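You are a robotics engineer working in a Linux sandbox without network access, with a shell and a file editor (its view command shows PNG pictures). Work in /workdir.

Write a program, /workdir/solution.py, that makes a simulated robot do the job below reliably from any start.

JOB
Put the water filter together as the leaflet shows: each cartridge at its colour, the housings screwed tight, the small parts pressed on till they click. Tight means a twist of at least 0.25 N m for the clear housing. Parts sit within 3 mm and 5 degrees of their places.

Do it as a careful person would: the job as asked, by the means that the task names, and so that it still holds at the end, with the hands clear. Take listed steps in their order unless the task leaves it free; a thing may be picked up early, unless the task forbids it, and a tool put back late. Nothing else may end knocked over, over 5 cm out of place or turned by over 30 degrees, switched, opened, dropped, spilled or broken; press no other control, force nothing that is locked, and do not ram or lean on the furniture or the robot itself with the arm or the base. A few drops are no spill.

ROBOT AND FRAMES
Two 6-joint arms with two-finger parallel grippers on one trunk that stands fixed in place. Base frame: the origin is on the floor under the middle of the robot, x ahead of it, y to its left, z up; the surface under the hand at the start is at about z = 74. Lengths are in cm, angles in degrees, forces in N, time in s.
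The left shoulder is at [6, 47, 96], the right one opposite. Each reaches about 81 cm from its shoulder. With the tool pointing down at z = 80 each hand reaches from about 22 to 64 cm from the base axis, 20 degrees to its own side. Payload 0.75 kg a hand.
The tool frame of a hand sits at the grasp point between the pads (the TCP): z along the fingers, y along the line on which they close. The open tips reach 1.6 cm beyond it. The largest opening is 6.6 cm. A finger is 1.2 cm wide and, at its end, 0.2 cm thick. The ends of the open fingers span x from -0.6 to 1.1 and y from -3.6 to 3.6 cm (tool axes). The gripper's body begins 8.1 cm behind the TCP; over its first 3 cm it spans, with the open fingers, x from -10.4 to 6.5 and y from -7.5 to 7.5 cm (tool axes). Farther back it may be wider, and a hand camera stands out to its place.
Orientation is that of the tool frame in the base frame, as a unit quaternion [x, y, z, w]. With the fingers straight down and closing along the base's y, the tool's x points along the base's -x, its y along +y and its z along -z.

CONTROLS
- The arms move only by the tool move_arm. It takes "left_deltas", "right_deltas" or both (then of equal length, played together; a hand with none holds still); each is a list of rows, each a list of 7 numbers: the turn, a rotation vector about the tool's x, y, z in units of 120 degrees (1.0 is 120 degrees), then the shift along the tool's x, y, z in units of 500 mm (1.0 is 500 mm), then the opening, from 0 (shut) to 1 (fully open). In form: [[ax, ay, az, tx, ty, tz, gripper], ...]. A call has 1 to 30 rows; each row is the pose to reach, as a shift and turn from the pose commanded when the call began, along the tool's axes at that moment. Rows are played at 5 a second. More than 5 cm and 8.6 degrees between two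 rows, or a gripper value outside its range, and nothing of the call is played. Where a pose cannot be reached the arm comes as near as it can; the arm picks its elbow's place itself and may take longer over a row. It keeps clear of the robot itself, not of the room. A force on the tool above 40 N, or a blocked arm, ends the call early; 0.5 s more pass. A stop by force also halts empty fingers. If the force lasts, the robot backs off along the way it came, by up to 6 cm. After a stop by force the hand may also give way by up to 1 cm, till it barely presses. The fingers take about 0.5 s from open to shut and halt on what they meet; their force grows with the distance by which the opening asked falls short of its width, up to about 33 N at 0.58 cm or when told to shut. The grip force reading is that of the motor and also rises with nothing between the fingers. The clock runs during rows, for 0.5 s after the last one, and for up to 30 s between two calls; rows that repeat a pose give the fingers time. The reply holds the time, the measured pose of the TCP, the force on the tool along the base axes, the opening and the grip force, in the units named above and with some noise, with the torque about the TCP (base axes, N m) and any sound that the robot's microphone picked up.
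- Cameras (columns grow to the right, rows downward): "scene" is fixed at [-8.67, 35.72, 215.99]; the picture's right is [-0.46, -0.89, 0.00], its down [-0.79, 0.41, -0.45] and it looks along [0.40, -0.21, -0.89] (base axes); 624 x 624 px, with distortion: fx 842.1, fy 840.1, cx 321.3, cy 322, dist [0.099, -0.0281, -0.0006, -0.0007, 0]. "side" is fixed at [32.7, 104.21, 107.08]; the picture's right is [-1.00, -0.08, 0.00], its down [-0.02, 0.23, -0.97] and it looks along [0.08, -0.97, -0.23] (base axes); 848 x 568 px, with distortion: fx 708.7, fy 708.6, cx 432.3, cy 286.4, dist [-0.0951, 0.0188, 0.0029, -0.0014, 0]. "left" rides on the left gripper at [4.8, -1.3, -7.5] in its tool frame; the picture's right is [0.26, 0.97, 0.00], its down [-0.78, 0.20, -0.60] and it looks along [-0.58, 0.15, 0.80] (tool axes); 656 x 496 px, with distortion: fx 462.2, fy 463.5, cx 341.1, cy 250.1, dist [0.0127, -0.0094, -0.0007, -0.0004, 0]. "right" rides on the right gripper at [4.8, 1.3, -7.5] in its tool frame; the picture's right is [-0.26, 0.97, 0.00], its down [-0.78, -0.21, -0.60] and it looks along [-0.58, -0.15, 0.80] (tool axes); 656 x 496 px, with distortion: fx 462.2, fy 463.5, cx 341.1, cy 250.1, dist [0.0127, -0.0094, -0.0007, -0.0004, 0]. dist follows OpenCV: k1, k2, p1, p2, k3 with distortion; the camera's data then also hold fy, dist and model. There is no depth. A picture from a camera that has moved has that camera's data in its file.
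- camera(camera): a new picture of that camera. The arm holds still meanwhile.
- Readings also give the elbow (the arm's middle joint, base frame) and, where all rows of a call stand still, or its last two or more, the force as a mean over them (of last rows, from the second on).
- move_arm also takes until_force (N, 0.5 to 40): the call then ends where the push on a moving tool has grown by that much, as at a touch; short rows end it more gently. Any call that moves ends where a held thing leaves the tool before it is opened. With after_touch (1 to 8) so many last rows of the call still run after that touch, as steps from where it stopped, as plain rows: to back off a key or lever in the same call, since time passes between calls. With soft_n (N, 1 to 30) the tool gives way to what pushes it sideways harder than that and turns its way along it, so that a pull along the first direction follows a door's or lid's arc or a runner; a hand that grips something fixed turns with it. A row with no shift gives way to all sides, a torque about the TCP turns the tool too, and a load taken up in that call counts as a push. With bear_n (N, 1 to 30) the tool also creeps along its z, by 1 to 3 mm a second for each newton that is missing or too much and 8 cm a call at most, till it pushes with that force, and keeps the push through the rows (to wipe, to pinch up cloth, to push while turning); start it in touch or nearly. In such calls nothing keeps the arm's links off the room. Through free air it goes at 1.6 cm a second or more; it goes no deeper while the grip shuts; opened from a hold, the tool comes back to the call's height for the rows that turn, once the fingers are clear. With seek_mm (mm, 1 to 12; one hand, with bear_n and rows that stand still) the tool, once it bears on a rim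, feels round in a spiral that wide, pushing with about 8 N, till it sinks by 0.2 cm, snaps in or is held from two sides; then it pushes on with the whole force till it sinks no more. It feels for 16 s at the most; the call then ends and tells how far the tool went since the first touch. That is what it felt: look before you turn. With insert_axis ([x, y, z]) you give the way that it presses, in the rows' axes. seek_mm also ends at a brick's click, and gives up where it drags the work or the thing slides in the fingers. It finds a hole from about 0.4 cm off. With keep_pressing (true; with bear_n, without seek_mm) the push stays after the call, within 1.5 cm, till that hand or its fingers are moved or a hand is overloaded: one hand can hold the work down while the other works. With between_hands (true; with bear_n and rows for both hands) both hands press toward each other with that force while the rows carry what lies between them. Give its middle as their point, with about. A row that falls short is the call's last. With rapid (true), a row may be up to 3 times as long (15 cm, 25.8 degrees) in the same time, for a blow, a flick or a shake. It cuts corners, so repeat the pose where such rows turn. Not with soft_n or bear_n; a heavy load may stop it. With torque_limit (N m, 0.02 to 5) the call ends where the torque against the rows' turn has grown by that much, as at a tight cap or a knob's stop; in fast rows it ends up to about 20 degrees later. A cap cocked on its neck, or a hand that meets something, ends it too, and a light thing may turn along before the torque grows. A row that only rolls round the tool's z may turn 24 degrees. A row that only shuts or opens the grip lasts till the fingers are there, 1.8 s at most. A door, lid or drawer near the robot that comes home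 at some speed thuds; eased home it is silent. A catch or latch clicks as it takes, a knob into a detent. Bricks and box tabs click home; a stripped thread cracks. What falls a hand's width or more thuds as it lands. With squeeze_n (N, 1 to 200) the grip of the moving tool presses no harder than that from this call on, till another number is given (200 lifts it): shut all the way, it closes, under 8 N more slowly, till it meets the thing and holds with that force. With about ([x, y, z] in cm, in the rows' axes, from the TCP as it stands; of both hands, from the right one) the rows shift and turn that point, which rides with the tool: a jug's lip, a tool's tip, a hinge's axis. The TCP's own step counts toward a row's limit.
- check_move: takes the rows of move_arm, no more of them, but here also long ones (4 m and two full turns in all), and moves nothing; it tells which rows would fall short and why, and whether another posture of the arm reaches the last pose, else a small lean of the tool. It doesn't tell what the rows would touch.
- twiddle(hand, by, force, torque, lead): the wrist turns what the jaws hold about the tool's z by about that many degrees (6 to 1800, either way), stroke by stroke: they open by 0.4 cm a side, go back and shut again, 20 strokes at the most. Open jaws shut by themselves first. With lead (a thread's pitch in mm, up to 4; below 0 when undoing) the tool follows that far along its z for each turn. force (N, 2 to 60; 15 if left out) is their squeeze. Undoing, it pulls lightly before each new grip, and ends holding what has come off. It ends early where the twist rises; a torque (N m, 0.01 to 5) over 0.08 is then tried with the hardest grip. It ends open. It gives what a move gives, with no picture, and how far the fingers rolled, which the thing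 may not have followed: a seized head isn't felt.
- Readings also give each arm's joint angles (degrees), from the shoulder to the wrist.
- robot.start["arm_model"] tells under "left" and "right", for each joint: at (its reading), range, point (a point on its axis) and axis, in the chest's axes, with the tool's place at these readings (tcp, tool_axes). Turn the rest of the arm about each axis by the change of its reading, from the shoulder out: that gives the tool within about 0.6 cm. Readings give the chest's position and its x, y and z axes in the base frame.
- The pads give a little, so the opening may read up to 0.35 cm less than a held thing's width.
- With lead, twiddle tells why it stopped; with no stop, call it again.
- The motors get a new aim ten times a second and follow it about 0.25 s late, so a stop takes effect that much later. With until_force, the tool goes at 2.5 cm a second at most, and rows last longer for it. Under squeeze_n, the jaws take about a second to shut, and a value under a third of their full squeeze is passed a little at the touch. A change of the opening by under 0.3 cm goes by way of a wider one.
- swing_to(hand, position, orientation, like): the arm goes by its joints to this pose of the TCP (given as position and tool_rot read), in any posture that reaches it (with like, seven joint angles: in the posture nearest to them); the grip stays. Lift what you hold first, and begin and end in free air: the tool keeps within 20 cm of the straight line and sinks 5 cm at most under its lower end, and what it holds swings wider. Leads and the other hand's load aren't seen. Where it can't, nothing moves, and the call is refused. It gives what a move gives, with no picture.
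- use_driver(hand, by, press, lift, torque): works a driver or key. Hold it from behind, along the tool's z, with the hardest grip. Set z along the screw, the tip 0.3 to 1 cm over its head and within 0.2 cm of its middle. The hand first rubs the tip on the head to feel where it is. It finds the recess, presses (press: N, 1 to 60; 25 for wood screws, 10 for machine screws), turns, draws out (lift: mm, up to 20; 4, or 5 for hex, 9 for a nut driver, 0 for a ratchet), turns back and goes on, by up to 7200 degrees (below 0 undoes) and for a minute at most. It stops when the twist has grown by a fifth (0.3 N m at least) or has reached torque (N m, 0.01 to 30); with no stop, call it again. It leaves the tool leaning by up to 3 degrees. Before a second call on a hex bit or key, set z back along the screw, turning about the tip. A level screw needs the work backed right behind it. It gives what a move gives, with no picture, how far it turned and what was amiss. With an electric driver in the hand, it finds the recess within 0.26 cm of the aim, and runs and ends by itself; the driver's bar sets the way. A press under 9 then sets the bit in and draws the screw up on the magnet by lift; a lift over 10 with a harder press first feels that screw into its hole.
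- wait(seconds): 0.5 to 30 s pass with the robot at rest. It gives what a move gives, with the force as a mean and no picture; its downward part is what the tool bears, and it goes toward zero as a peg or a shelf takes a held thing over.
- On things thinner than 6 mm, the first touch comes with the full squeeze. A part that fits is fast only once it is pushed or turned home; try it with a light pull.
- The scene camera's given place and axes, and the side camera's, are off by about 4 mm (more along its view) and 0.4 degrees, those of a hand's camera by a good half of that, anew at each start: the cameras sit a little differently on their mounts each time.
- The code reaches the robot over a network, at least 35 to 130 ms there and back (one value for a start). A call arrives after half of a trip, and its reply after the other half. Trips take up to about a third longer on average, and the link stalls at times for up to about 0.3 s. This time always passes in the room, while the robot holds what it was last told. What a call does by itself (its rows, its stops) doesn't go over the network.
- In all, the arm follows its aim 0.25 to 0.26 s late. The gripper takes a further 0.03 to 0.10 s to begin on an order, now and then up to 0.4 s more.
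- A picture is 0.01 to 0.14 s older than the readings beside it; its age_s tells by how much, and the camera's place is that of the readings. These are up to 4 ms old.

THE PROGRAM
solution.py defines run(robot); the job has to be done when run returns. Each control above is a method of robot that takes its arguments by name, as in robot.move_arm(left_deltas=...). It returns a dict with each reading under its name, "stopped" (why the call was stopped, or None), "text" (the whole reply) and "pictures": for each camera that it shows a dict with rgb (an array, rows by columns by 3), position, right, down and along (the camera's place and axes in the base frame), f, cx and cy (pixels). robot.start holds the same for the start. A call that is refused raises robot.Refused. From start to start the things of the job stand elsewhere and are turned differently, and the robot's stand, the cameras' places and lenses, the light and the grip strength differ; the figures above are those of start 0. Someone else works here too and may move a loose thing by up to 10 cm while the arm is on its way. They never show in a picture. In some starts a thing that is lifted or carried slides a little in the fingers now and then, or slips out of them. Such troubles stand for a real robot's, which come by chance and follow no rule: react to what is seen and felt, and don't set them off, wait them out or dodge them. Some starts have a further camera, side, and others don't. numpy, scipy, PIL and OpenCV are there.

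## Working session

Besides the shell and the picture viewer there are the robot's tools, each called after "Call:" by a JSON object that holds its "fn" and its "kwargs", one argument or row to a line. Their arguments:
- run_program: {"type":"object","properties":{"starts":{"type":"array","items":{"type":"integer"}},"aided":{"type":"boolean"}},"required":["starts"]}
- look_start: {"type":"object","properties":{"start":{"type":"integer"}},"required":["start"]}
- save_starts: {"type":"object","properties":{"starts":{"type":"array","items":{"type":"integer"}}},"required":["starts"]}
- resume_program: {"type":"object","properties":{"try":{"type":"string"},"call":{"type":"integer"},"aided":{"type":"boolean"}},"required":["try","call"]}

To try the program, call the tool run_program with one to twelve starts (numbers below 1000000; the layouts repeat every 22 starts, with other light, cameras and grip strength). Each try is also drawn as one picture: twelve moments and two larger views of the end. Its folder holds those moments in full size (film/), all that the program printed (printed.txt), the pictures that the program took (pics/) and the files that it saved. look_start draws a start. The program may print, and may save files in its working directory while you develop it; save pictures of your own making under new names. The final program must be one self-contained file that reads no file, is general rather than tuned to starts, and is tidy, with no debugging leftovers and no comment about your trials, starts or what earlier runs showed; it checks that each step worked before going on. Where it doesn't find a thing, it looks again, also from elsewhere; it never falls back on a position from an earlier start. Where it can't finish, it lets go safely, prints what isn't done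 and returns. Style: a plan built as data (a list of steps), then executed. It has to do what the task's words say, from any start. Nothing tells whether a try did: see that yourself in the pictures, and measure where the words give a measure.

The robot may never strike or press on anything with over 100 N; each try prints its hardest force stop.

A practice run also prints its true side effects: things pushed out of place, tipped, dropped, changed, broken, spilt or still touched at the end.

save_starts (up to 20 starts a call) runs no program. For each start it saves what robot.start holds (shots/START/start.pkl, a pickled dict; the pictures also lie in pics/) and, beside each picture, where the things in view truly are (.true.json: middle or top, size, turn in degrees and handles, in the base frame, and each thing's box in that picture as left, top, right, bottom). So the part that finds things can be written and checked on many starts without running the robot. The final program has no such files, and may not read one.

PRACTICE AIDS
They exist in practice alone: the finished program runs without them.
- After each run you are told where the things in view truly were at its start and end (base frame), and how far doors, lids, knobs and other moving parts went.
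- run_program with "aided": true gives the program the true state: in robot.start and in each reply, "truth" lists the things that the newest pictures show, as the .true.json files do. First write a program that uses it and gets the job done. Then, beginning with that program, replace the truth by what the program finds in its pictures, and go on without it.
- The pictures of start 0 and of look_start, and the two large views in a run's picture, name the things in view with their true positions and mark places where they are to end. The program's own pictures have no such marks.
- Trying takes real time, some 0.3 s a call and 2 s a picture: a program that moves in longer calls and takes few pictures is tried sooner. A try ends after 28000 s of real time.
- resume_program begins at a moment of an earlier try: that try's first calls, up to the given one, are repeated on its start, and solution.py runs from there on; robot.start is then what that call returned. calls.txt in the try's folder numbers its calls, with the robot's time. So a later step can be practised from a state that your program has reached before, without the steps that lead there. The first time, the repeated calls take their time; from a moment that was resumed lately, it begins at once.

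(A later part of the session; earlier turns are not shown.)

```bash
cd /workdir; cat src/h_*.py src/i_*.py
```

```text
# ---------------------------------------------------------------- the room

PLATFORM = [9, 0, 83] + grid((8, 2), (58, 2), (0, 1))  # the top of what the arms stand on


def shell(tubes, step=0.8):
    """Points all over the outside of tubes."""
    points = [np.zeros((0, 3))]
    for tube in tubes:
        a, b, outer = tube[:3], tube[3:6], tube[6]
        ring = outer * circle(unit(b - a), int(4 + 6.3 * outer / step))
        points += [centre + ring for centre in np.linspace(a, b, 2 + int(norm(b - a) / step))]
        points += [end + ring[::2] / 2 for end in (a, b) if not tube[7]]
    return np.vstack(points)


def patches(spots, least):
    """Those of the spots that lie together with at least so many others."""
    tree = cKDTree(spots)
    patch = connected_components(tree.sparse_distance_matrix(tree, 0.7, output_type="coo_matrix"))[1]
    return spots[np.bincount(patch)[patch] >= least]


def arm_tubes(arm):
    """Tubes that cover an arm in a picture."""
    p, R, points, _ = chain(arm.hand, arm.q + arm.offset)
    gripper = [((0, 0, -23), (0, 0, 0), 4), ((0, -8, -9.5), (0, 8, -9.5), 3.5), ((7, 0, -10), (-12, 0, -12), 3)]
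    links = [(points[0] - 20 * UP, points[0], 8), (points[0], points[2], 5), (points[2], points[3], 5)]
    links += [(p + R @ a, p + R @ b, radius) for a, b, radius in gripper]
    return np.array([[*a, *b, radius, 0, 0, 1] for a, b, radius in links])


class Room:
    """What is known of the table: the base, the parts on and round it, and the things that must stay put."""

    def __init__(self, base, leaflet):
        self.base, self.leaflet, self.floor = base, leaflet, base[0][2] - BASE_SIZE[2]
        self.parts = [Part(*kind) for kind in PARTS]
        foot, R, (width, length) = leaflet
        sheet = foot + (grid((width / 2, 1.2), (length / 2, 1.2), (0, 1)) + [0, length / 2, 0]) @ R.T
        self.fixed = np.vstack([sheet, PLATFORM])

    def loose(self):
        return [part for part in self.parts if part.pose is not None]

    def put(self, part, pose):
        """Notes where a loose part is; what was taken for something tall at that spot was the part itself."""
        part.pose = pose
        self.fixed = self.fixed[cKDTree(shell(placed(part.shape, pose))[:, :2]).query(self.fixed[:, :2])[0] > 0.7]

    def astray(self, part):
        """Whether a loose part is toppled, or on or against the base."""
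        return bool(part.pose[1][2, 2] < 0.999 or beyond_base(self.base, part.pose[0]) < part.shape[:, 6].max())

    def filter_shape(self, without=()):
        """The base with the parts fitted so far, in its own frame."""
        return np.vstack([BASE_SHAPE] + [placed(part.shape, part.seat)
                                         for part in self.parts if part.seat and part not in without])

    def loose_tubes(self, without=()):
        return np.vstack([NOTHING] + [placed(part.shape, part.pose) for part in self.loose() if part not in without])

    def tubes(self, without=()):
        return np.vstack([placed(self.filter_shape(without), self.base), self.loose_tubes(without)])

    def points(self, without=()):
        """Points on everything that stands on the table."""
        box = grid(*[(half, half / round(half / 0.9)) for half in BASE_SIZE / 2])
        box = box[(np.abs(box[:, :2]) > BASE_SIZE[:2] / 2 - 0.1).any(1) | (box[:, 2] > BASE_SIZE[2] / 2 - 0.1)]
        return np.vstack([self.fixed, self.base[0] + (box - UP * BASE_SIZE[2] / 2) @ self.base[1].T,
                          shell(self.tubes(without))])

    def seat(self, step):
        """The pose on the base in which the part of a step is let go; an end cap goes by its cartridge."""
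        under = [part.seat for part in self.parts
                 if step.kind == "end cap" and part.kind == "cartridge" and part.seat and part.step.at == step.at]
        foot = under[0] if under else (np.r_[step.at, 0], np.eye(3))
        return foot[0] + SEATS[step.kind].leave * foot[1][:, 2], rot_z(step.yaw)

    def open_table(self, step, margin):
        """Spots of the table, less those under the base or the leaflet or within `margin` of them."""
        spots, (foot, R, (width, _)) = table_spots(step, z=self.floor), self.leaflet
        local = (spots - foot) @ R
        covered = (np.abs(local[:, 0]) < width / 2 + margin) & (local[:, 2] < margin)
        return spots[~covered & (beyond_base(self.base, spots) > margin)]

    def search(self, part, view, witnesses, others, toppled=False):
        """The most likely resting pose of a part and its score: sought in one view, judged also by the others."""
        table = self.open_table(0.35, 0.5)
        floors = [table + UP * RACK_HEIGHT * (part.kind == "seal" and not toppled)]
        if toppled:
            floors.append(self.base[0] + grid(*[(half, 0.35) for half in BASE_SIZE[:2] / 2], (0, 1)) @ self.base[1].T)
        taken = np.vstack([shell(self.loose_tubes([part])), shell(placed(self.filter_shape(), self.base)),
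                           part.missed_at])
        turns, found = stances(part.kind, False) + (stances(part.kind, True) if toppled else []), []
        others = np.vstack([others, self.tubes([part])])
        if part.colour == "chrome":
            view = without_known(view, shell(others))
        for spots in floors:
            spots = spots[(reach_to(spots) < 81) & (spots[:, 0] > 23 - 3 * toppled) & (spots[:, 1] < 58 + 8 * toppled)]
            found += sightings(part, view, spots[cKDTree(taken[:, :2]).query(spots[:, :2])[0] > 0.7], turns)
        judged = [(0.0, None)]
        for score, pose in sorted(found, key=lambda item: -item[0])[:8]:
            if score < 0.6 * judged[0][0] or self.overlaps(part, pose) or shown(part, pose, view, others) < 0.2:
                continue
            seen = [v for v in witnesses if shown(part, pose, v, others) > 0.45]
            if len(seen) > 1:
                seen = sorted(seen, key=lambda v: norm(v.p - pose[0]))[:5]
                yaws = {"elbow": range(0, 360, 20), "spout": (-15, 0, 15)}.get(part.kind, [0])
                second, better = best_near(part, [(pose[0], rot_z(yaw) @ pose[1]) for yaw in yaws], seen, others, 1.0)
                score, pose = (score + second) / 2, better if second > 0.2 else pose
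            judged = sorted(judged + [(score * (0.65 if witnesses and len(seen) < 2 else 1), pose)], key=lambda item: -item[0])
        return judged[0]

    def gone(self, view, covers):
        """The loose parts whose colour the view does not show where they should be."""
        shifts, found = grid((0.6, 0.3), (0.6, 0.3), (0, 1)), []
        for part in self.loose():
            others = np.vstack([covers, self.tubes([part])])
            if shown(part, part.pose, view, others) > 0.6:
                score = colour_scores(view, placed(part.shape, part.pose), others, shifts, COLOURS[part.colour]).max()
                note('    weak', part.name, score) if score < 0.55 else 0
                found += [part] * bool(score < 0.3)
        return found

    def base_has_moved(self, view, covers):
        """Whether the view shows the table where the rim of the base should be."""
        rim = grid((16.5, 0.75), (6, 0.75), (0, 1))
        rim = self.base[0] + rim[(np.abs(rim[:, :2]) > [16.4, 5.9]).any(1)] @ self.base[1].T
        rim = rim[visible(view, rim, np.vstack([covers, self.tubes()]))]
        return int((view.likeness(COLOURS["wood"], view.project(rim)) > 0.5).sum()) > 8 if len(rim) else False

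    def overlaps(self, part, pose):
        """Whether the part would share its place with another one."""
        own = placed(part.shape, pose)
        return any(norm((middle(part.shape, pose) - middle(other.shape, other.pose))[:2])
                   < 0.8 * (own[:, 6].max() + other.shape[:, 6].max()) for other in self.loose() if other is not part)

    def map_clutter(self, view, arms, witnesses):
        """Marks what else stands on the table, from a view from above in which tubes cover the arms:
        brown things are low, and other spots where no view shows wood are taken to be tall."""
        spots, solid = self.open_table(0.6, 1.0), self.tubes()
        solid[:, 6:] = solid[:, 6:] * [1, 0, 0, 0] + [0.6, 0, 0, 1]
        solid[:, 2] -= 0.5
        spots = spots[visible(view, spots, np.vstack([solid, arms]))]
        pixels = view.project(spots + 0.7 * UP)
        wood = sum(v.sample(cv2.erode(v.likeness(COLOURS["wood"]) * v.clear, np.ones((3, 3))), v.project(spots)) > 0.5
                   for v in witnesses)
        low = spots[view.likeness(COLOURS["brown"], pixels) > 0.5]
        tall = spots[(view.sample(view.hues, pixels)[:, 0] < 0.07) & (wood < 2)]
        low, tall = patches(low, 40), patches(tall, 4)
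        columns = np.unique(tall[:, :2].round(), axis=0) @ np.eye(2, 3) + UP * self.floor
        ribs = shell(self.rack_ribs())
        low[:, 2] += np.where(cKDTree(np.vstack([ribs, PLATFORM])).query(low)[0] < 4, 0.5, 0.95)
        self.fixed = np.vstack([self.fixed, ribs, low]
                               + [columns + UP * z for z in np.linspace(0.5, CLUTTER_HEIGHT, 8)])

    def rack_ribs(self):
        """The ribs on which the seals lie; they run across the row of seals."""
        seals = np.array([part.pose[0] for part in self.loose() if part.kind == "seal"])
        if len(seals) < 2:
            return NOTHING
        along = np.linalg.svd((seals - seals.mean(0)) * [1, 1, 0])[2][0]
        return np.array([[*middle_ - 3.8 * np.cross(UP, along), *middle_ + 3.8 * np.cross(UP, along), 0.25, 0, 0, 1]
                         for seal in seals for middle_ in seal - 0.25 * UP + np.outer([-1.5, 1.5], along)])


# ---------------------------------------------------------------- keeping clear

def box_gap(*beyond):
    """The distance from a box, given how far points lie beyond each pair of its faces."""
    return np.sqrt(sum(np.maximum(d, 0) ** 2 for d in beyond)) + np.minimum(functools.reduce(np.maximum, beyond), 0)


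def tube_gap(points, tubes):
    axis, length = unit(tubes[:, 3:6] - tubes[:, :3]), norm(tubes[:, 3:6] - tubes[:, :3])
    along = points @ axis.T - (tubes[:, :3] * axis).sum(1)
    apart = (points ** 2).sum(1)[:, None] - 2 * points @ tubes[:, :3].T + (tubes[:, :3] ** 2).sum(1)
    radial = np.sqrt(np.maximum(apart - along ** 2, 0))
    return box_gap(radial - tubes[:, 6], np.abs(along - length / 2) - length / 2).min(initial=9)


def finger_gap(points, opening):
    """The least distance of points in the tool frame from the fingers."""
    x, y, z = points[(np.abs(points - [0, 0, -3]) < [6, 9.5, 8]).all(1)].T
    low, high, inner, outer = (np.interp(-z, -FINGER[:, 0], FINGER[:, k]) for k in range(1, 5))
    side = np.abs(y) - opening / 2
    return box_gap(np.maximum(low - x, x - high), np.maximum(inner - side, side - outer),
                   np.maximum(z - FINGER[0, 0], FINGER[-1, 0] - z)).min(initial=9)


def body_gap(points, hand):
    """The least distance of points in the tool frame from the rail, the bracket, the wrist and the camera."""
    x, y, z = points[(np.abs(points - [-2, 0, -15]) < [13, 11, 12]).all(1)].T
    y = y if hand == "right" else -y
    return min(gap.min(initial=9) for gap in (
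        box_gap(np.abs(x) - np.interp(np.abs(y), [3, 7.5], [3.3, 2.2]), np.abs(y) - 7.5, np.abs(z + 9.6) - 1.5),
        box_gap(np.abs(x + 7) - 4, np.abs(y) - 2.2, np.abs(z + 11.75) - 2.25),
        box_gap(np.hypot(x, y) - 3.5, np.abs(z + 16.5) - 7),
        np.sqrt((x - 5.4) ** 2 + (y - 1.45) ** 2 + np.maximum(z + 8.3, 0) ** 2 + np.minimum(z + 11, 0) ** 2) - 1.4))


BODY_CORNERS = np.array([(x, side * y, z) for side in (-1, 1) for x, y, z in (
    (6.6, 2.0, -7.4), (6.8, 2.0, -11), (2.2, 7.5, -8.1), (-2.2, 7.5, -8.1), (-11, 2.2, -9.5), (-11, 2.2, -14))])


def heights(p, R, opening):
    """The lowest point of the fingers and of the gripper's body, for a pose or for a stack of poses."""
    fingers = np.array([finger_corners(opening, side) for side in (-1, 1)]).reshape(-1, 3)
    return [p[..., 2] + (R[..., 2, :] @ corners.T).min(-1) for corners in (fingers, BODY_CORNERS)]


def forearm(hand, q):
    points = chain(hand, q)[2]
    return np.array([[*points[2], *points[3], 3.5, 0, 0, 1]])


def clearance(arm, q, points, floor, opening, load):
    """How far the arm, with the tubes that it carries, is from the points and the table in this posture."""
    p, R = forward(arm.hand, q + arm.offset)
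    local, carried = (points - p) @ R, placed(load, (p, R))
    near = local[norm(local) < 19]
    slope = norm(unit(carried[:, 3:6] - carried[:, :3])[:, :2])
    lowest = (np.minimum(carried[:, 2], carried[:, 5]) - carried[:, 6] * slope).min(initial=200)
    return min(finger_gap(near, opening), body_gap(local, arm.hand), tube_gap(near, load),
               tube_gap(points[points[:, 2] > floor + 8], forearm(arm.hand, q + arm.offset)),
               min(lowest, *heights(p, R, opening)) - floor)


def raised(arm, q, level, back=0):
    """A posture with the tool turned the same way, but back along its fingers and at this height at least;
    it is drawn in as far as need be."""
    p, R = forward(arm.hand, q + arm.offset)
    p = p - back * R[:, 2]
    inward = unit((shoulder(arm.hand) - p) * [1, 1, 0])
    poses = ((p + max(level - p[2], 0) * UP + drawn * inward, R) for drawn in range(24))
    return next((found for found in itertools.starmap(arm.solve, poses) if found is not None), q)


def route(arm, goal, points, floor, load):
    """Joint readings that lead to the goal, as low as the things on the table allow."""
    def gaps(path):
        return np.array([clearance(arm, q, points, floor, arm.opening, load) for q in path])

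    ends, best = np.minimum(gaps([arm.q, goal]), 3), (np.inf,)
    for level, back in itertools.product((0, 85, 90, 95, 101, 107, 113), (0, 7)):
        stops = [arm.q, raised(arm, arm.q, 0, back), raised(arm, arm.q, level, back),
                 raised(arm, goal, level, back), raised(arm, goal, 0, back), goal]
        legs = [(a, b) for a, b in itertools.pairwise(stops) if np.abs(b - a).max() > 0.05] or [(arm.q, goal)]
        fine = [q for a, b in legs for q in arm.arc(a, b, 2.0, 7.0)]
        steps = np.arange(1, len(fine) + 1)
        wanted = np.minimum(np.minimum(ends[0] + 0.4 * steps, ends[1] + 0.4 * steps[::-1]) - 0.5, 2.8)
        best = min(best, (max((wanted - gaps(fine)).max(), 0), level, legs), key=lambda item: item[0])
        if best[0] == 0:
            break
    if best[0] > 1.6:
        raise Trouble("there is no clear way")
    return [q for a, b in best[2] for q in arm.arc(a, b) + [b]][:-1]


# ---------------------------------------------------------------- choosing grasps

# Ways to hold each part: the height on it, its width there, the spot of the pads (x, z), and a cost.
GRIPS = {"seal": [(0.19, 5.86, 0.35, 1.0, 0), (0.19, 5.86, 0.66, 1.45, 3)],
         "cartridge": [(5.2, 3.9, 0.3, 0.6, 0), (6.5, 3.9, 0.3, 1.1, 2)],
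         "end cap": [(1.7, 1.74, 0.42, 1.25, 0), (1.0, 3.4, 0.3, 1.0, 4)],
         "housing": [(7.2, 5.56, 0.3, 0.6, 0), (8.5, 5.56, 0.3, 0.9, 1)],
         "drain cap": [(1.3, 1.94, 0.3, 1.0, 0), (1.7, 1.94, 0.42, 1.3, 1)],
         "elbow": [(1.8, 2.34, 0.3, 0.9, 0), (2.3, 2.34, 0.42, 1.25, 1)],
         "spout": [(1.9, 3.5, 0.3, 0.9, 0), (5.2, 0.84, 0.3, 0.6, 1.5), (9.0, 0.84, 0.3, 0.6, 5)],
         "knob": [(1.5, 2.92, 0.3, 0.9, 0)],
         "socket": [(0.6, 4.7, 0.42, 1.25, 0)]}
TILTS = (0, 10, 18, 26, 34, 41, 48, 55, 61, 90, 125, -50)
SPINS = np.arange(0, 360, 10)
TO_PICK, TO_LEAVE = 2.4, 1.2  # how much wider than the part the fingers open
LIFT = 3.5  # how far a part goes straight up from the table
REGRASP = 5.0  # the cost of setting a part down and taking it anew


class Hold:
    """One way to hold a kind of part: the tool's poses in the part's frame, one for each spin round its axis."""

    def __init__(self, kind, grip, tilt):
        self.height, self.width, x, z, cost = grip
        self.kind, self.pad, self.tilt = kind, np.array([x, 0, z]), tilt
        self.R = np.array([tool_rot(spin, tilt) for spin in SPINS])
        self.p = self.height * UP - self.R @ self.pad
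        own = shell(SHAPES[kind], 0.3)
        wider = own[(norm(own[:, :2]) > self.width / 2 + 0.15)]
        self.cost = np.full(len(SPINS), cost + min(((tilt - 28) / 24) ** 2, 3.0))
        for k, (p, R) in enumerate(zip(self.p, self.R)):
            fingers = min(finger_gap((wider - p) @ R + [0, 0, back], opening)
                          for back, opening in ((0, self.width), (2, self.opening(TO_LEAVE)), (4, FULL_OPENING)))
            body = body_gap((own - p) @ R, "right")
            self.cost[k] += cramp(min(5 * fingers, body)) / 2

    def opening(self, more):
        return min(self.width + more, FULL_OPENING)

    def under(self, tool, pose):
        """How far the fingertips stand out under a seal in this pose, for the tool's pose or poses."""
        return np.maximum(pose[0][2] - heights(*tool, self.width)[0], 0) * (self.kind == "seal")

    def letting_go(self, tool, pose):
        """The tool's pose or poses, raised till the fingertips are level with this pose of a seal."""
        return tool[0] + np.multiply.outer(self.under(tool, pose), UP), tool[1]


@functools.cache
def holds(kind):
    return [Hold(kind, grip, tilt) for grip in GRIPS[kind] for tilt in TILTS]


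def cramp(gap):
    return 6 * max(1 - gap / 2.5, 0) ** 2 if gap > 0.25 else np.inf


def stand_costs(arm, hold, p, R, points, room, rise, more, enough=None):
    """The cost of each of several tool poses at which a part is taken or left. The tool goes `rise` straight up
    with the part, and back along its fingers without it. Only the `enough` easiest poses that work are judged."""
    opening, floor = hold.opening(more), room.floor
    ground = np.where(beyond_base(room.base, p) < 0, room.base[0][2], floor)
    moves = [(p, opening), (p - 4 * R[:, :, 2], opening), (p + rise * UP, hold.width)]
    q = np.array([inverse(arm.hand, at, R) - arm.offset for at, _ in moves])
    tips, body = heights(p, R, opening)
    cost = np.where((tips > ground - 0.2) & (body > floor + 0.5), strain(q).max(0), np.inf)
    worked = 0
    for k in np.argsort(cost)[:np.isfinite(cost).sum()]:
        if worked == enough:
            cost[k] = np.inf
            continue
        above = points[points[:, 2] > min(tips[k], body[k] - 2.5) - 0.03]
        beside = above[:, 2] > max(tips[k] - 0.03, ground[k] + 0.01)
        gap = min(body[k] - floor, tube_gap(above[above[:, 2] > floor + 8], forearm(arm.hand, q[0, k] + arm.offset)))
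        for at, width in moves:
            if gap > 0.25:
                local = (above - at[k]) @ R[k]
                gap = min(gap, 2.5 * finger_gap(local[beside], width), body_gap(local, arm.hand))
        cost[k] += cramp(gap)
        worked += gap > 1.8
    return cost


def nearby(points, pose):
    return points[norm((points - pose[0])[:, :2]) < 32]


def all_stands(arms, kind, room, pose, points, rise, more, leaving=False, every=False):
    """The costs of taking or leaving a part in this pose, by arm, hold and spin."""
    points, enough = nearby(points, pose), None if every or kind in POINTED else 2
    costs = np.full((len(arms), len(holds(kind)), len(SPINS)), np.inf)
    for (i, arm), (j, hold) in itertools.product(enumerate(arms), enumerate(holds(kind))):
        if np.isfinite(hold.cost).any():
            tool = pose[0] + hold.p @ pose[1].T, pose[1] @ hold.R
            costs[i, j] = stand_costs(arm, hold, *(hold.letting_go(tool, pose) if leaving else tool),
                                      points, room, rise, more, enough)
    return costs
```

```bash
cd /workdir; cat src/j_*.py src/k_*.py
```

```text
# ---------------------------------------------------------------- choosing ways

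REST_AREAS = [(30, 5), (37, -5), (30, 24), (30, -24), (44, 46), (44, -30)]
REACH_LIMITS = [(at, 70.5) for at in SOCKETS] + [(at, 73.5) for at in POSTS.values()]


def rest_spots(room):
    """A free spot of the table in each of the areas where parts may be put down."""
    spots = room.open_table(1.5, 4.0)
    gap = cKDTree(room.points()[:, :2]).query(spots[:, :2])[0]
    free = (spots[:, 0] > 26) & (np.abs(spots[:, 1]) < 52) & (gap > 4.5)
    worth = [np.where(free, np.minimum(gap, 10) - 0.3 * norm(spots[:, :2] - area), -np.inf) for area in REST_AREAS]
    return spots[np.unique(np.argmax(worth, 1))]


def round_about(points, kind, pose):
    """The points, less those on which a part in this pose sits."""
    return points[norm((points - pose[0])[:, :2]) > SHAPES[kind][:, 6].max() + 0.6]


def rise_from(kind):
    """How far a part goes straight up from its seat till it is clear."""
    return SEATS[kind].lip - SEATS[kind].leave + 1.5


def seat_stands(arms, room, step, points):
    pose = within(room.base, room.seat(step))
    return all_stands(arms, step.kind, room, pose, round_about(points, step.kind, pose), rise_from(step.kind),
                      TO_LEAVE, leaving=True)


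class Journey:
    """The cheapest way of a loose part to the seat of a step: straight there, or by way of rests on the table,
    where it changes hands, hold or direction. Without a step it goes to a rest that is out of the way."""

    def __init__(self, arms, room, part, step=None, ignored=()):
        self.room, self.part, self.step = room, part, step
        kind, points = part.kind, room.points([part, *ignored])
        stands = functools.partial(all_stands, arms, kind, room, points=points, rise=LIFT, more=TO_PICK)
        self.rests, taking, leaving = [], [], []
        for spot in rest_spots(room):
            lying = [resting(part.shape, rot_z(yaw) @ part.pose[1], spot, room.floor)
                     for yaw in range(0, 360, 45) if part.pose[1][2, 2] < 0.85]
            for pose in [(spot, np.eye(3))] + lying:
                costs = stands(pose)
                left = stands(pose, leaving=True) if kind == "seal" else costs
                for k in range(len(SPINS) if kind in POINTED and pose[0] is spot else 1):
                    self.rests.append((pose[0], rot_z(SPINS[k]) @ pose[1]))
                    taking.append(np.roll(costs, -k, -1))
                    leaving.append(np.roll(left, -k, -1))
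        taking, leaving, own = np.array(taking), np.array(leaving), np.array([hold.cost for hold in holds(kind)])
        straight = onward = self.any_spin(seat_stands(arms, room, step, points) if step else taking[0] + np.inf)
        for _ in range(4):
            self.values = REGRASP + (taking + own + onward).min((1, 2, 3)) if step else self.in_the_way()
            onward = np.minimum(straight, self.any_spin((leaving + self.values[:, None, None, None]).min(0)))
        self.rise = max(LIFT, rise_from(kind) * (beyond_base(room.base, part.pose[0]) < 0))
        costs = stands(part.pose, rise=self.rise) + own + onward
        i, j, self.spin = best = np.unravel_index(costs.argmin(), costs.shape)
        self.arm, self.hold, self.cost = arms[i], holds(kind)[j], costs[best]
        self.straight = straight[best] == onward[best]

    def any_spin(self, costs):
        """The costs with the spin left free where the part is round."""
        return costs if self.part.kind in POINTED else np.broadcast_to(costs.min(-1, keepdims=True), costs.shape)

    def in_the_way(self):
        spots = np.array([pose[0] for pose in self.rests])
        return (np.maximum(25 - beyond_base(self.room.base, spots), 0) / 3
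                + np.maximum(18 - norm(spots - self.part.pose[0]), 0))

    def grasp(self, back=0.0):
        """The tool's pose in which it takes the part, or that far back along its fingers."""
        p, R = within(self.part.pose, (self.hold.p[self.spin], self.hold.R[self.spin]))
        return p - back * R[:, 2], R

    def next_stop(self, held, to_seat):
        """The pose to which the part goes from the hand, as it truly lies there, and whether that is its seat."""
        kind, points, best = self.part.kind, self.room.points(), (np.inf,)
        free = cKDTree(points[:, :2]).query([pose[0][:2] for pose in self.rests])[0] > 3.5
        stops = [(np.minimum(value, 30), pose, False) for value, pose, ok in zip(self.values, self.rests, free) if ok]
        if to_seat and self.step and self.hold.under(tool_for(ORIGIN, held), ORIGIN) < 1.0:
            stops.append((0, within(self.room.base, self.room.seat(self.step)), True))
        for value, pose, final in sorted(stops, key=lambda stop: stop[0]):
            if value >= best[0]:
                break
            poses = [(pose[0], pose[1] @ rot_z(spin)) for spin in ([0] if kind in POINTED else SPINS)]
            tools = [np.array(stack) for stack in zip(*[tool_for(turned, held) for turned in poses])]
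            p, R = self.hold.letting_go(tools, pose)
            costs = value + stand_costs(self.arm, self.hold, p, R, round_about(nearby(points, pose), kind, pose),
                                        self.room, rise_from(kind) if final else LIFT, TO_LEAVE, 6)
            best = min(best, (costs.min(), poses[costs.argmin()], final), key=lambda stop: stop[0])
        if best[0] == np.inf:
            raise Trouble(f"there is no place for the {self.part.name}")
        note('next stop', best[0], best[1][0], best[2])
        return best[1:]


def choose_journey(arms, room, parts, step):
    """The cheapest journey of one of the parts to the seat, or of another part that is in its way."""
    best = min((Journey(arms, room, part, step) for part in parts), key=lambda journey: journey.cost)
    if best.cost > 14:
        ends = np.array([best.part.pose[0], within(room.base, room.seat(step))[0]])
        near = sorted((part for part in room.loose() if part is not best.part),
                      key=lambda part: norm((ends - part.pose[0])[:, :2]).min() - part.shape[:, 5].max())[:4]
        if Journey(arms, room, best.part, step, near).cost < best.cost - 1.5 * REGRASP:
            for k, other in enumerate(near):
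                if Journey(arms, room, best.part, step, near[:k + 1]).cost < best.cost - 1.5 * REGRASP:
                    return Journey(arms, room, other)
    return best


def viewpoints(arm, mount, marks, room, others, count):
    """One or two postures from which the hand's camera sees the marks well, from different sides."""
    azimuth, tilt, far = np.array(list(itertools.product(SPINS, (0, 12, 24, 36), (17, 22, 28, 36)))).T
    R = np.array([tool_rot(*angles) for angles in zip(azimuth, tilt)])
    along = R @ mount[1][:, 2]
    eyes = marks.mean(0) - far[:, None] * along
    q = inverse(arm.hand, eyes - R @ mount[0], R) - arm.offset
    cost = strain(q) + far / 8 + tilt / 30 + np.abs(q[:, 5]) / 90
    usable, points = np.argsort(cost)[:min(np.isfinite(cost).sum(), 160)], room.points()
    points = points[norm(points - marks.mean(0)) < 45]
    for k in usable:
        high = points[points[:, 2] > eyes[k, 2] - 14]
        cost[k] += cramp(clearance(arm, q[k], high, room.floor, FULL_OPENING, NOTHING) - 1.5)
        cost[k] += 8 * hidden(marks, eyes[k], others).mean()
    if not np.isfinite(cost[usable]).any():
        raise Trouble("there is no place to look from")
    apart = np.degrees(np.arccos(np.clip(along[usable] @ along[usable].T, -1, 1)))
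    pairs = cost[usable] + cost[usable, None] + (count - 1) * np.maximum(38 - apart, 0) / 6
    chosen = usable[list(np.unravel_index(pairs.argmin(), pairs.shape))]
    return sorted(q[chosen], key=lambda posture: np.abs(posture - arm.q).sum())[:count]


def turning_range(arms, room, pose, points):
    """The arm and the hold that turn a housing best, and the directions of the tool between which they do."""
    costs = all_stands(arms, "housing", room, pose, round_about(points, "housing", pose), 0, TO_PICK, every=True)
    best = (np.inf,)
    for (i, arm), (j, hold) in itertools.product(enumerate(arms), enumerate(holds("housing"))):
        q = inverse(arm.hand, pose[0] + hold.p, hold.R)
        smooth = np.abs(np.roll(q, -1, 0) - q).max(1) < 28
        for first, count in itertools.product(np.flatnonzero(np.isfinite(costs[i, j])), range(2, 10)):
            spins = (first + np.arange(count + 1)) % len(SPINS)
            if smooth[spins[:-1]].all():
                best = min(best, (costs[i, j, spins].max() + hold.cost[first] / 2 + 24 / count,
                                  arm, hold, SPINS[first] + 10 * count, SPINS[first]), key=lambda way: way[0])
    if best[0] == np.inf:
        raise Trouble("no hand can turn the housing")
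    note('turning range', best[0], best[1].hand, best[2].height, best[2].tilt, best[3:])
    return best[1:]


def too_far(base):
    """By how much each seat lies beyond the arms' easy reach."""
    return np.array([max(reach_to(base[0] + base[1] @ [*at, 0]) - limit, 0) for at, limit in REACH_LIMITS])


def dragged(base, at, shift):
    """The base's pose once a point of it is drawn a little way over the table."""
    lever = base[1] @ [*at, 0]
    turn = np.cross(lever, shift)[2] / (13 ** 2 + lever @ lever)
    return base[0] + shift - turn * np.cross(UP, lever), rot_z(np.degrees(turn)) @ base[1]


def choose_pull(arms, room):
    """The pull on a socket toward a shoulder that brings the seats nearest: the arm, the tool's pose, the shift
    and the base's poses on the way. None if no pull helps."""
    best, points = (norm(too_far(room.base)) - 0.3, None), room.points(room.loose())
    low = room.fixed[room.fixed[:, 2] < room.base[0][2]]
    own = np.array([hold.cost for hold in holds("socket")])
    for arm, at in itertools.product(arms, SOCKETS):
        pose = room.base[0] + room.base[1] @ [*at, 0], np.eye(3)
        way = unit((shoulder(arm.hand) - pose[0]) * [1, 1, 0])
        aslant = np.abs(np.abs(wrap(SPINS - bearing(-way))) - 30) / 15
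        costs = aslant + own + all_stands([arm], "socket", room, pose, round_about(points, "socket", pose),
                                          0, TO_PICK, every=True)[0]
        j, spin = np.unravel_index(costs.argmin(), costs.shape)
        tool, poses = within(pose, (holds("socket")[j].p[spin], holds("socket")[j].R[spin])), [room.base]
        for length in np.arange(0.5, 5.1, 0.5):
            poses = poses + [dragged(poses[-1], at, 0.5 * way)]
            if beyond_base(poses[-1], low).min() < min(0.7, beyond_base(room.base, low).min()):
                break
            best = min(best, (norm(too_far(poses[-1])) + 0.08 * length + 0.05 * costs.min(),
                              (arm, tool, length * way, poses)), key=lambda pull: pull[0])
    return best[1]


# ---------------------------------------------------------------- moving and looking

# The views from which an arm first sees the table: how far out, how far aside, how high and how much rolled.
TOUR = ((34, 0, 98, 0), (38, -25, 110, 15), (50, -20, 96, -20), (54, -10, 101, 5), (56, 8, 96, 25),
        (50, 22, 108, -25), (40, 25, 96, 0), (48, 4, 116, 30), (48, 0, 95, -35))


def parked(hand):
    azimuth = -84 if hand == "left" else 84
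    return shoulder(hand) + 27 * heading(azimuth) + 5 * UP, tool_rot(azimuth)


class Lookout:
    """Moves the arms clear of things, one at a time, and keeps the picture of the room up to date."""

    def __init__(self, robot):
        self.robot, self.room = robot, None
        self.arms = [Arm(robot, hand) for hand in HANDS]
        self.cameras = {arm: HandCamera(arm) for arm in self.arms}
        self.arm = self.arms[0]  # the one that may be out over the table
        self.measured_by = None  # the arm whose camera last measured the base
        self.part = self.held = None  # the part in the hand, and its pose in the tool frame
        self.scene_shift, self.scene_white = np.zeros(3), None
        self.doubted = []

    def reach(self, pose):
        q = self.arm.solve(*pose)
        if q is None:
            raise Trouble("a pose is out of reach")
        return q

    def follow(self, path):
        if not self.arm.follow(path, rest=1):
            raise Trouble("the arm was stopped")

    def travel(self, q):
        if np.abs(q - self.arm.q).max() > 1:
            load = placed(self.part.shape, self.held) if self.part else NOTHING
            self.follow(route(self.arm, q, self.room.points(), self.room.floor, load))

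    def glide(self, pose, step=1.5):
        path = self.arm.line(self.arm.pose, pose, step)
        if path is None:
            raise Trouble("a pose is out of reach")
        self.follow(path)

    def park(self):
        self.travel(self.reach(parked(self.arm.hand)))
        if self.arm.stopped:
            self.arm.swing(*parked(self.arm.hand))

    def use(self, arm):
        if arm is not self.arm or arm.stopped:
            self.park()
            self.arm = arm

    def look(self):
        return self.cameras[self.arm].look()

    def scene(self):
        view = View(self.robot.camera(camera="scene")["pictures"]["scene"])
        view.p, view.white = view.p + self.scene_shift, self.scene_white or white_of([view])
        return view

    def covers(self):
        """Tubes over the arms and what they hold."""
        load = placed(placed(self.part.shape, self.held), self.arm.pose) if self.part else NOTHING
        return np.vstack([load] + [arm_tubes(arm) for arm in self.arms])

    def tour(self, arm, centre):
        """Pictures of the table from high above it, from many sides; the arm ends parked."""
        side, views = 1 if arm.hand == "left" else -1, []
        sight = arm.pose[1].T @ self.cameras[arm].snap().R[:, 2]
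        for out, aside, z, roll in TOUR:
            p = shoulder(arm.hand) + out * heading(bearing(centre - shoulder(arm.hand)) + side * aside)
            p[2] = z
            d = centre - p
            tilt = np.clip(54 + np.degrees(np.arctan2(d[2], norm(d[:2]) + 7)), 0, 50)
            q = arm.solve(p, tool_rot(bearing(d) - 9 * side, tilt) @ rot_vec(side * roll * sight))
            if q is not None:
                arm.follow(arm.arc(arm.q, q), rest=1)
                views.append(self.cameras[arm].snap())
        arm.follow(arm.arc(arm.q, arm.solve(*parked(arm.hand))))
        return views

    def survey(self):
        """Calibrates the arms and finds all things; gives the cartridges' colours in the order of the sockets."""
        for arm in self.arms:
            arm.swing(*parked(arm.hand))
        scene = self.scene()
        self.scene_white = tuple(scene.white)
        guess = fit_base(BASE_SHAPE, find_base(scene), [scene], NOTHING, 1.8, 0.01)[0]
        tours = [self.tour(arm, guess[0] + [6, 0, -2]) for arm in self.arms]
        spots, miss = calibrate(list(self.cameras.values()), tours)
        for camera, tour in zip(self.cameras.values(), tours):
            camera.white = white_of(tour)
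            for view in tour:
                view.white = camera.white
        views, scene = tours[0][::2] + tours[1][::2], self.scene()
        guess = fit_base(BASE_SHAPE, find_base(scene), [scene], NOTHING, 1.8, 0.01)[0]
        base, share = fit_base(BASE_SHAPE, [guess], views, NOTHING, 1.8, 0.5)
        note('survey', miss, share, base[0], bearing(base[1][:, 0]), [arm.offset for arm in self.arms])
        if miss > 1 or share < 0.4:
            raise Trouble("the base is not found")
        self.scene_shift = self.scene_shift + base[0] - guess[0]
        scene.p = scene.p + base[0] - guess[0]
        self.room = Room(base, find_leaflet(spots, base))
        self.find_parts(scene, views, [False])
        self.room.map_clutter(scene, self.covers(), views)
        return read_patches(base, views)

    def missing(self):
        return [part for part in self.room.parts if part.pose is None and not part.seat and part is not self.part]

    def find_parts(self, view, witnesses, ways):
        """Seeks the parts whose places are not known: standing, or also toppled."""
        for part in self.missing():
            score, pose = max((self.room.search(part, view, witnesses, self.covers(), toppled) for toppled in ways),
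                              key=lambda found: found[0])
            note('found', part.name, score, pose and (pose[0], pose[1][:, 2], bearing(pose[1][:, 0])))
            if score > 0.16:
                self.room.put(part, pose)

    def look_again(self):
        """Parks, and seeks the base if it has been moved and the parts whose places are not known."""
        self.park()
        scene, room = self.scene(), self.room
        if room.base_has_moved(scene, self.covers()):
            others = np.vstack([self.covers(), room.loose_tubes()])
            guess = min(find_base(scene), key=lambda pose: norm(turn_of(pose[1] @ room.base[1].T)))
            guesses = [(np.r_[guess[0][:2], room.base[0][2]], guess[1]), room.base]
            room.base = fit_base(room.filter_shape(), guesses, [scene], others, 1.8, 0.01)[0]
            self.measured_by = None
        for part in room.gone(scene, self.covers()):
            part.pose = None
        self.find_parts(scene, [], [False, True])

    def look_round(self):
        """Seeks the missing parts with the hands' cameras."""
        for part in self.missing():
            part.missed_at = np.zeros((0, 3))
        for arm in self.arms:
            if self.missing():
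                self.use(arm)
                self.park()
                views = self.tour(arm, self.room.base[0] * [0.8, 1, 1])
                for view in views:
                    self.cameras[arm].place(view)
                for view in views:
                    self.find_parts(view, [other for other in views if other is not view], [False, True])

    def watch(self):
        """Checks from above that nothing has been moved."""
        scene = self.scene()
        moved = self.room.gone(scene, self.covers()) + ["base"] * self.room.base_has_moved(scene, self.covers())
        moved = [thing for thing in moved if thing not in self.doubted]
        self.doubted += moved
        for part in self.room.loose():
            if part in moved:
                part.pose = None
        if moved:
            raise Trouble("something has been moved")

    def observe(self, tubes, others, count):
        """Pictures of the tubes from one or two sides."""
        views, mount = [], self.cameras[self.arm].mount
        self.arm.grip = 1.0
        for q in viewpoints(self.arm, mount, skin(tubes), self.room, others, count):
            self.travel(q)
            if self.arm.opening < FULL_OPENING - 0.2:
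                self.arm.set_grip(FULL_OPENING)
            views.append(self.look())
        return views

    def inspect(self, kind, seat, *unsure):
        """Looks at a seat from two sides and measures the base anew, by all but the unsure parts on it."""
        room = self.room
        tubes = placed(SHAPES[kind], within(room.base, seat))
        views = self.observe(tubes, room.tubes(unsure), 2)
        others = np.vstack([room.loose_tubes()] + [tubes] * len(unsure))
        for wide in (0.5, 2.0):
            base, share = fit_base(room.filter_shape(unsure), [room.base], views, others, wide, 0.1)
            note('base', base[0] - room.base[0], bearing(base[1][:, 0]) - bearing(room.base[1][:, 0]), share)
            if share > 0.3:
                room.base, self.measured_by = base, self.arm
                return views
        raise Trouble("the base is not where it was")

    def locate(self, part, views, wide):
        """Measures a loose part anew; the last of the views must show it too."""
        others, (p, R) = self.room.tubes([part]), part.pose
        astray = self.room.astray(part)
        yaws = np.arange(-3, 4) * 5 * wide if R[2, 2] < 0.85 or part.kind in POINTED else [0]
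        guesses = [(p, rot_z(yaw) @ R) for yaw in yaws]
        if astray and R[2, 2] > 0.999 and wide > 1:
            guesses += [(p + rise * UP, rot_vec(lean * heading(way)) @ R)
                        for rise, lean in ((0.7, 16), (1.2, 0)) for way in range(0, 360, 45 if lean else 360)]
        spread = [0.3, 0.3, 0.04 + 0.1 * (len(views) > 1) + 0.2 * astray, *[0.01 + 3 * astray] * 2, len(yaws) - 0.99]
        found = sorted((best_near(part, [guess], views, others, wide) for guess in guesses), key=lambda item: -item[0])
        pose, share = max((fit_shape(part.shape, pose, views, others, spread, (10, 6, 4, 3, 2))
                           for _, pose in found[:3]), key=lambda fit: fit[1])
        if share < 0.45 and len(views) > 1 and wide > 1:
            pose, share = max((pose, share), any_slant(part, middle(part.shape, (p, R)), views, others),
                              key=lambda fit: fit[1])
            note('any slant', share)
        score = best_near(part, [pose], views[-1:], others, 0.15)[0]
        note('locate', part.name, pose[0] - p, turn_of(pose[1] @ R.T), share, score, shown(part, pose, views[-1], others))
        shot(views[-1], [placed(part.shape, pose)], 'locate')
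        if share < 0.3 or score < 0.15 and shown(part, pose, views[-1], others) > 0.2:
            part.pose = None
            part.missed_at = np.vstack([part.missed_at, middle(part.shape, (p, R)) + grid((2, 0.8), (2, 0.8), (0, 1))])
            raise Trouble(f"the {part.name} is not where it was")
        part.pose = pose
```

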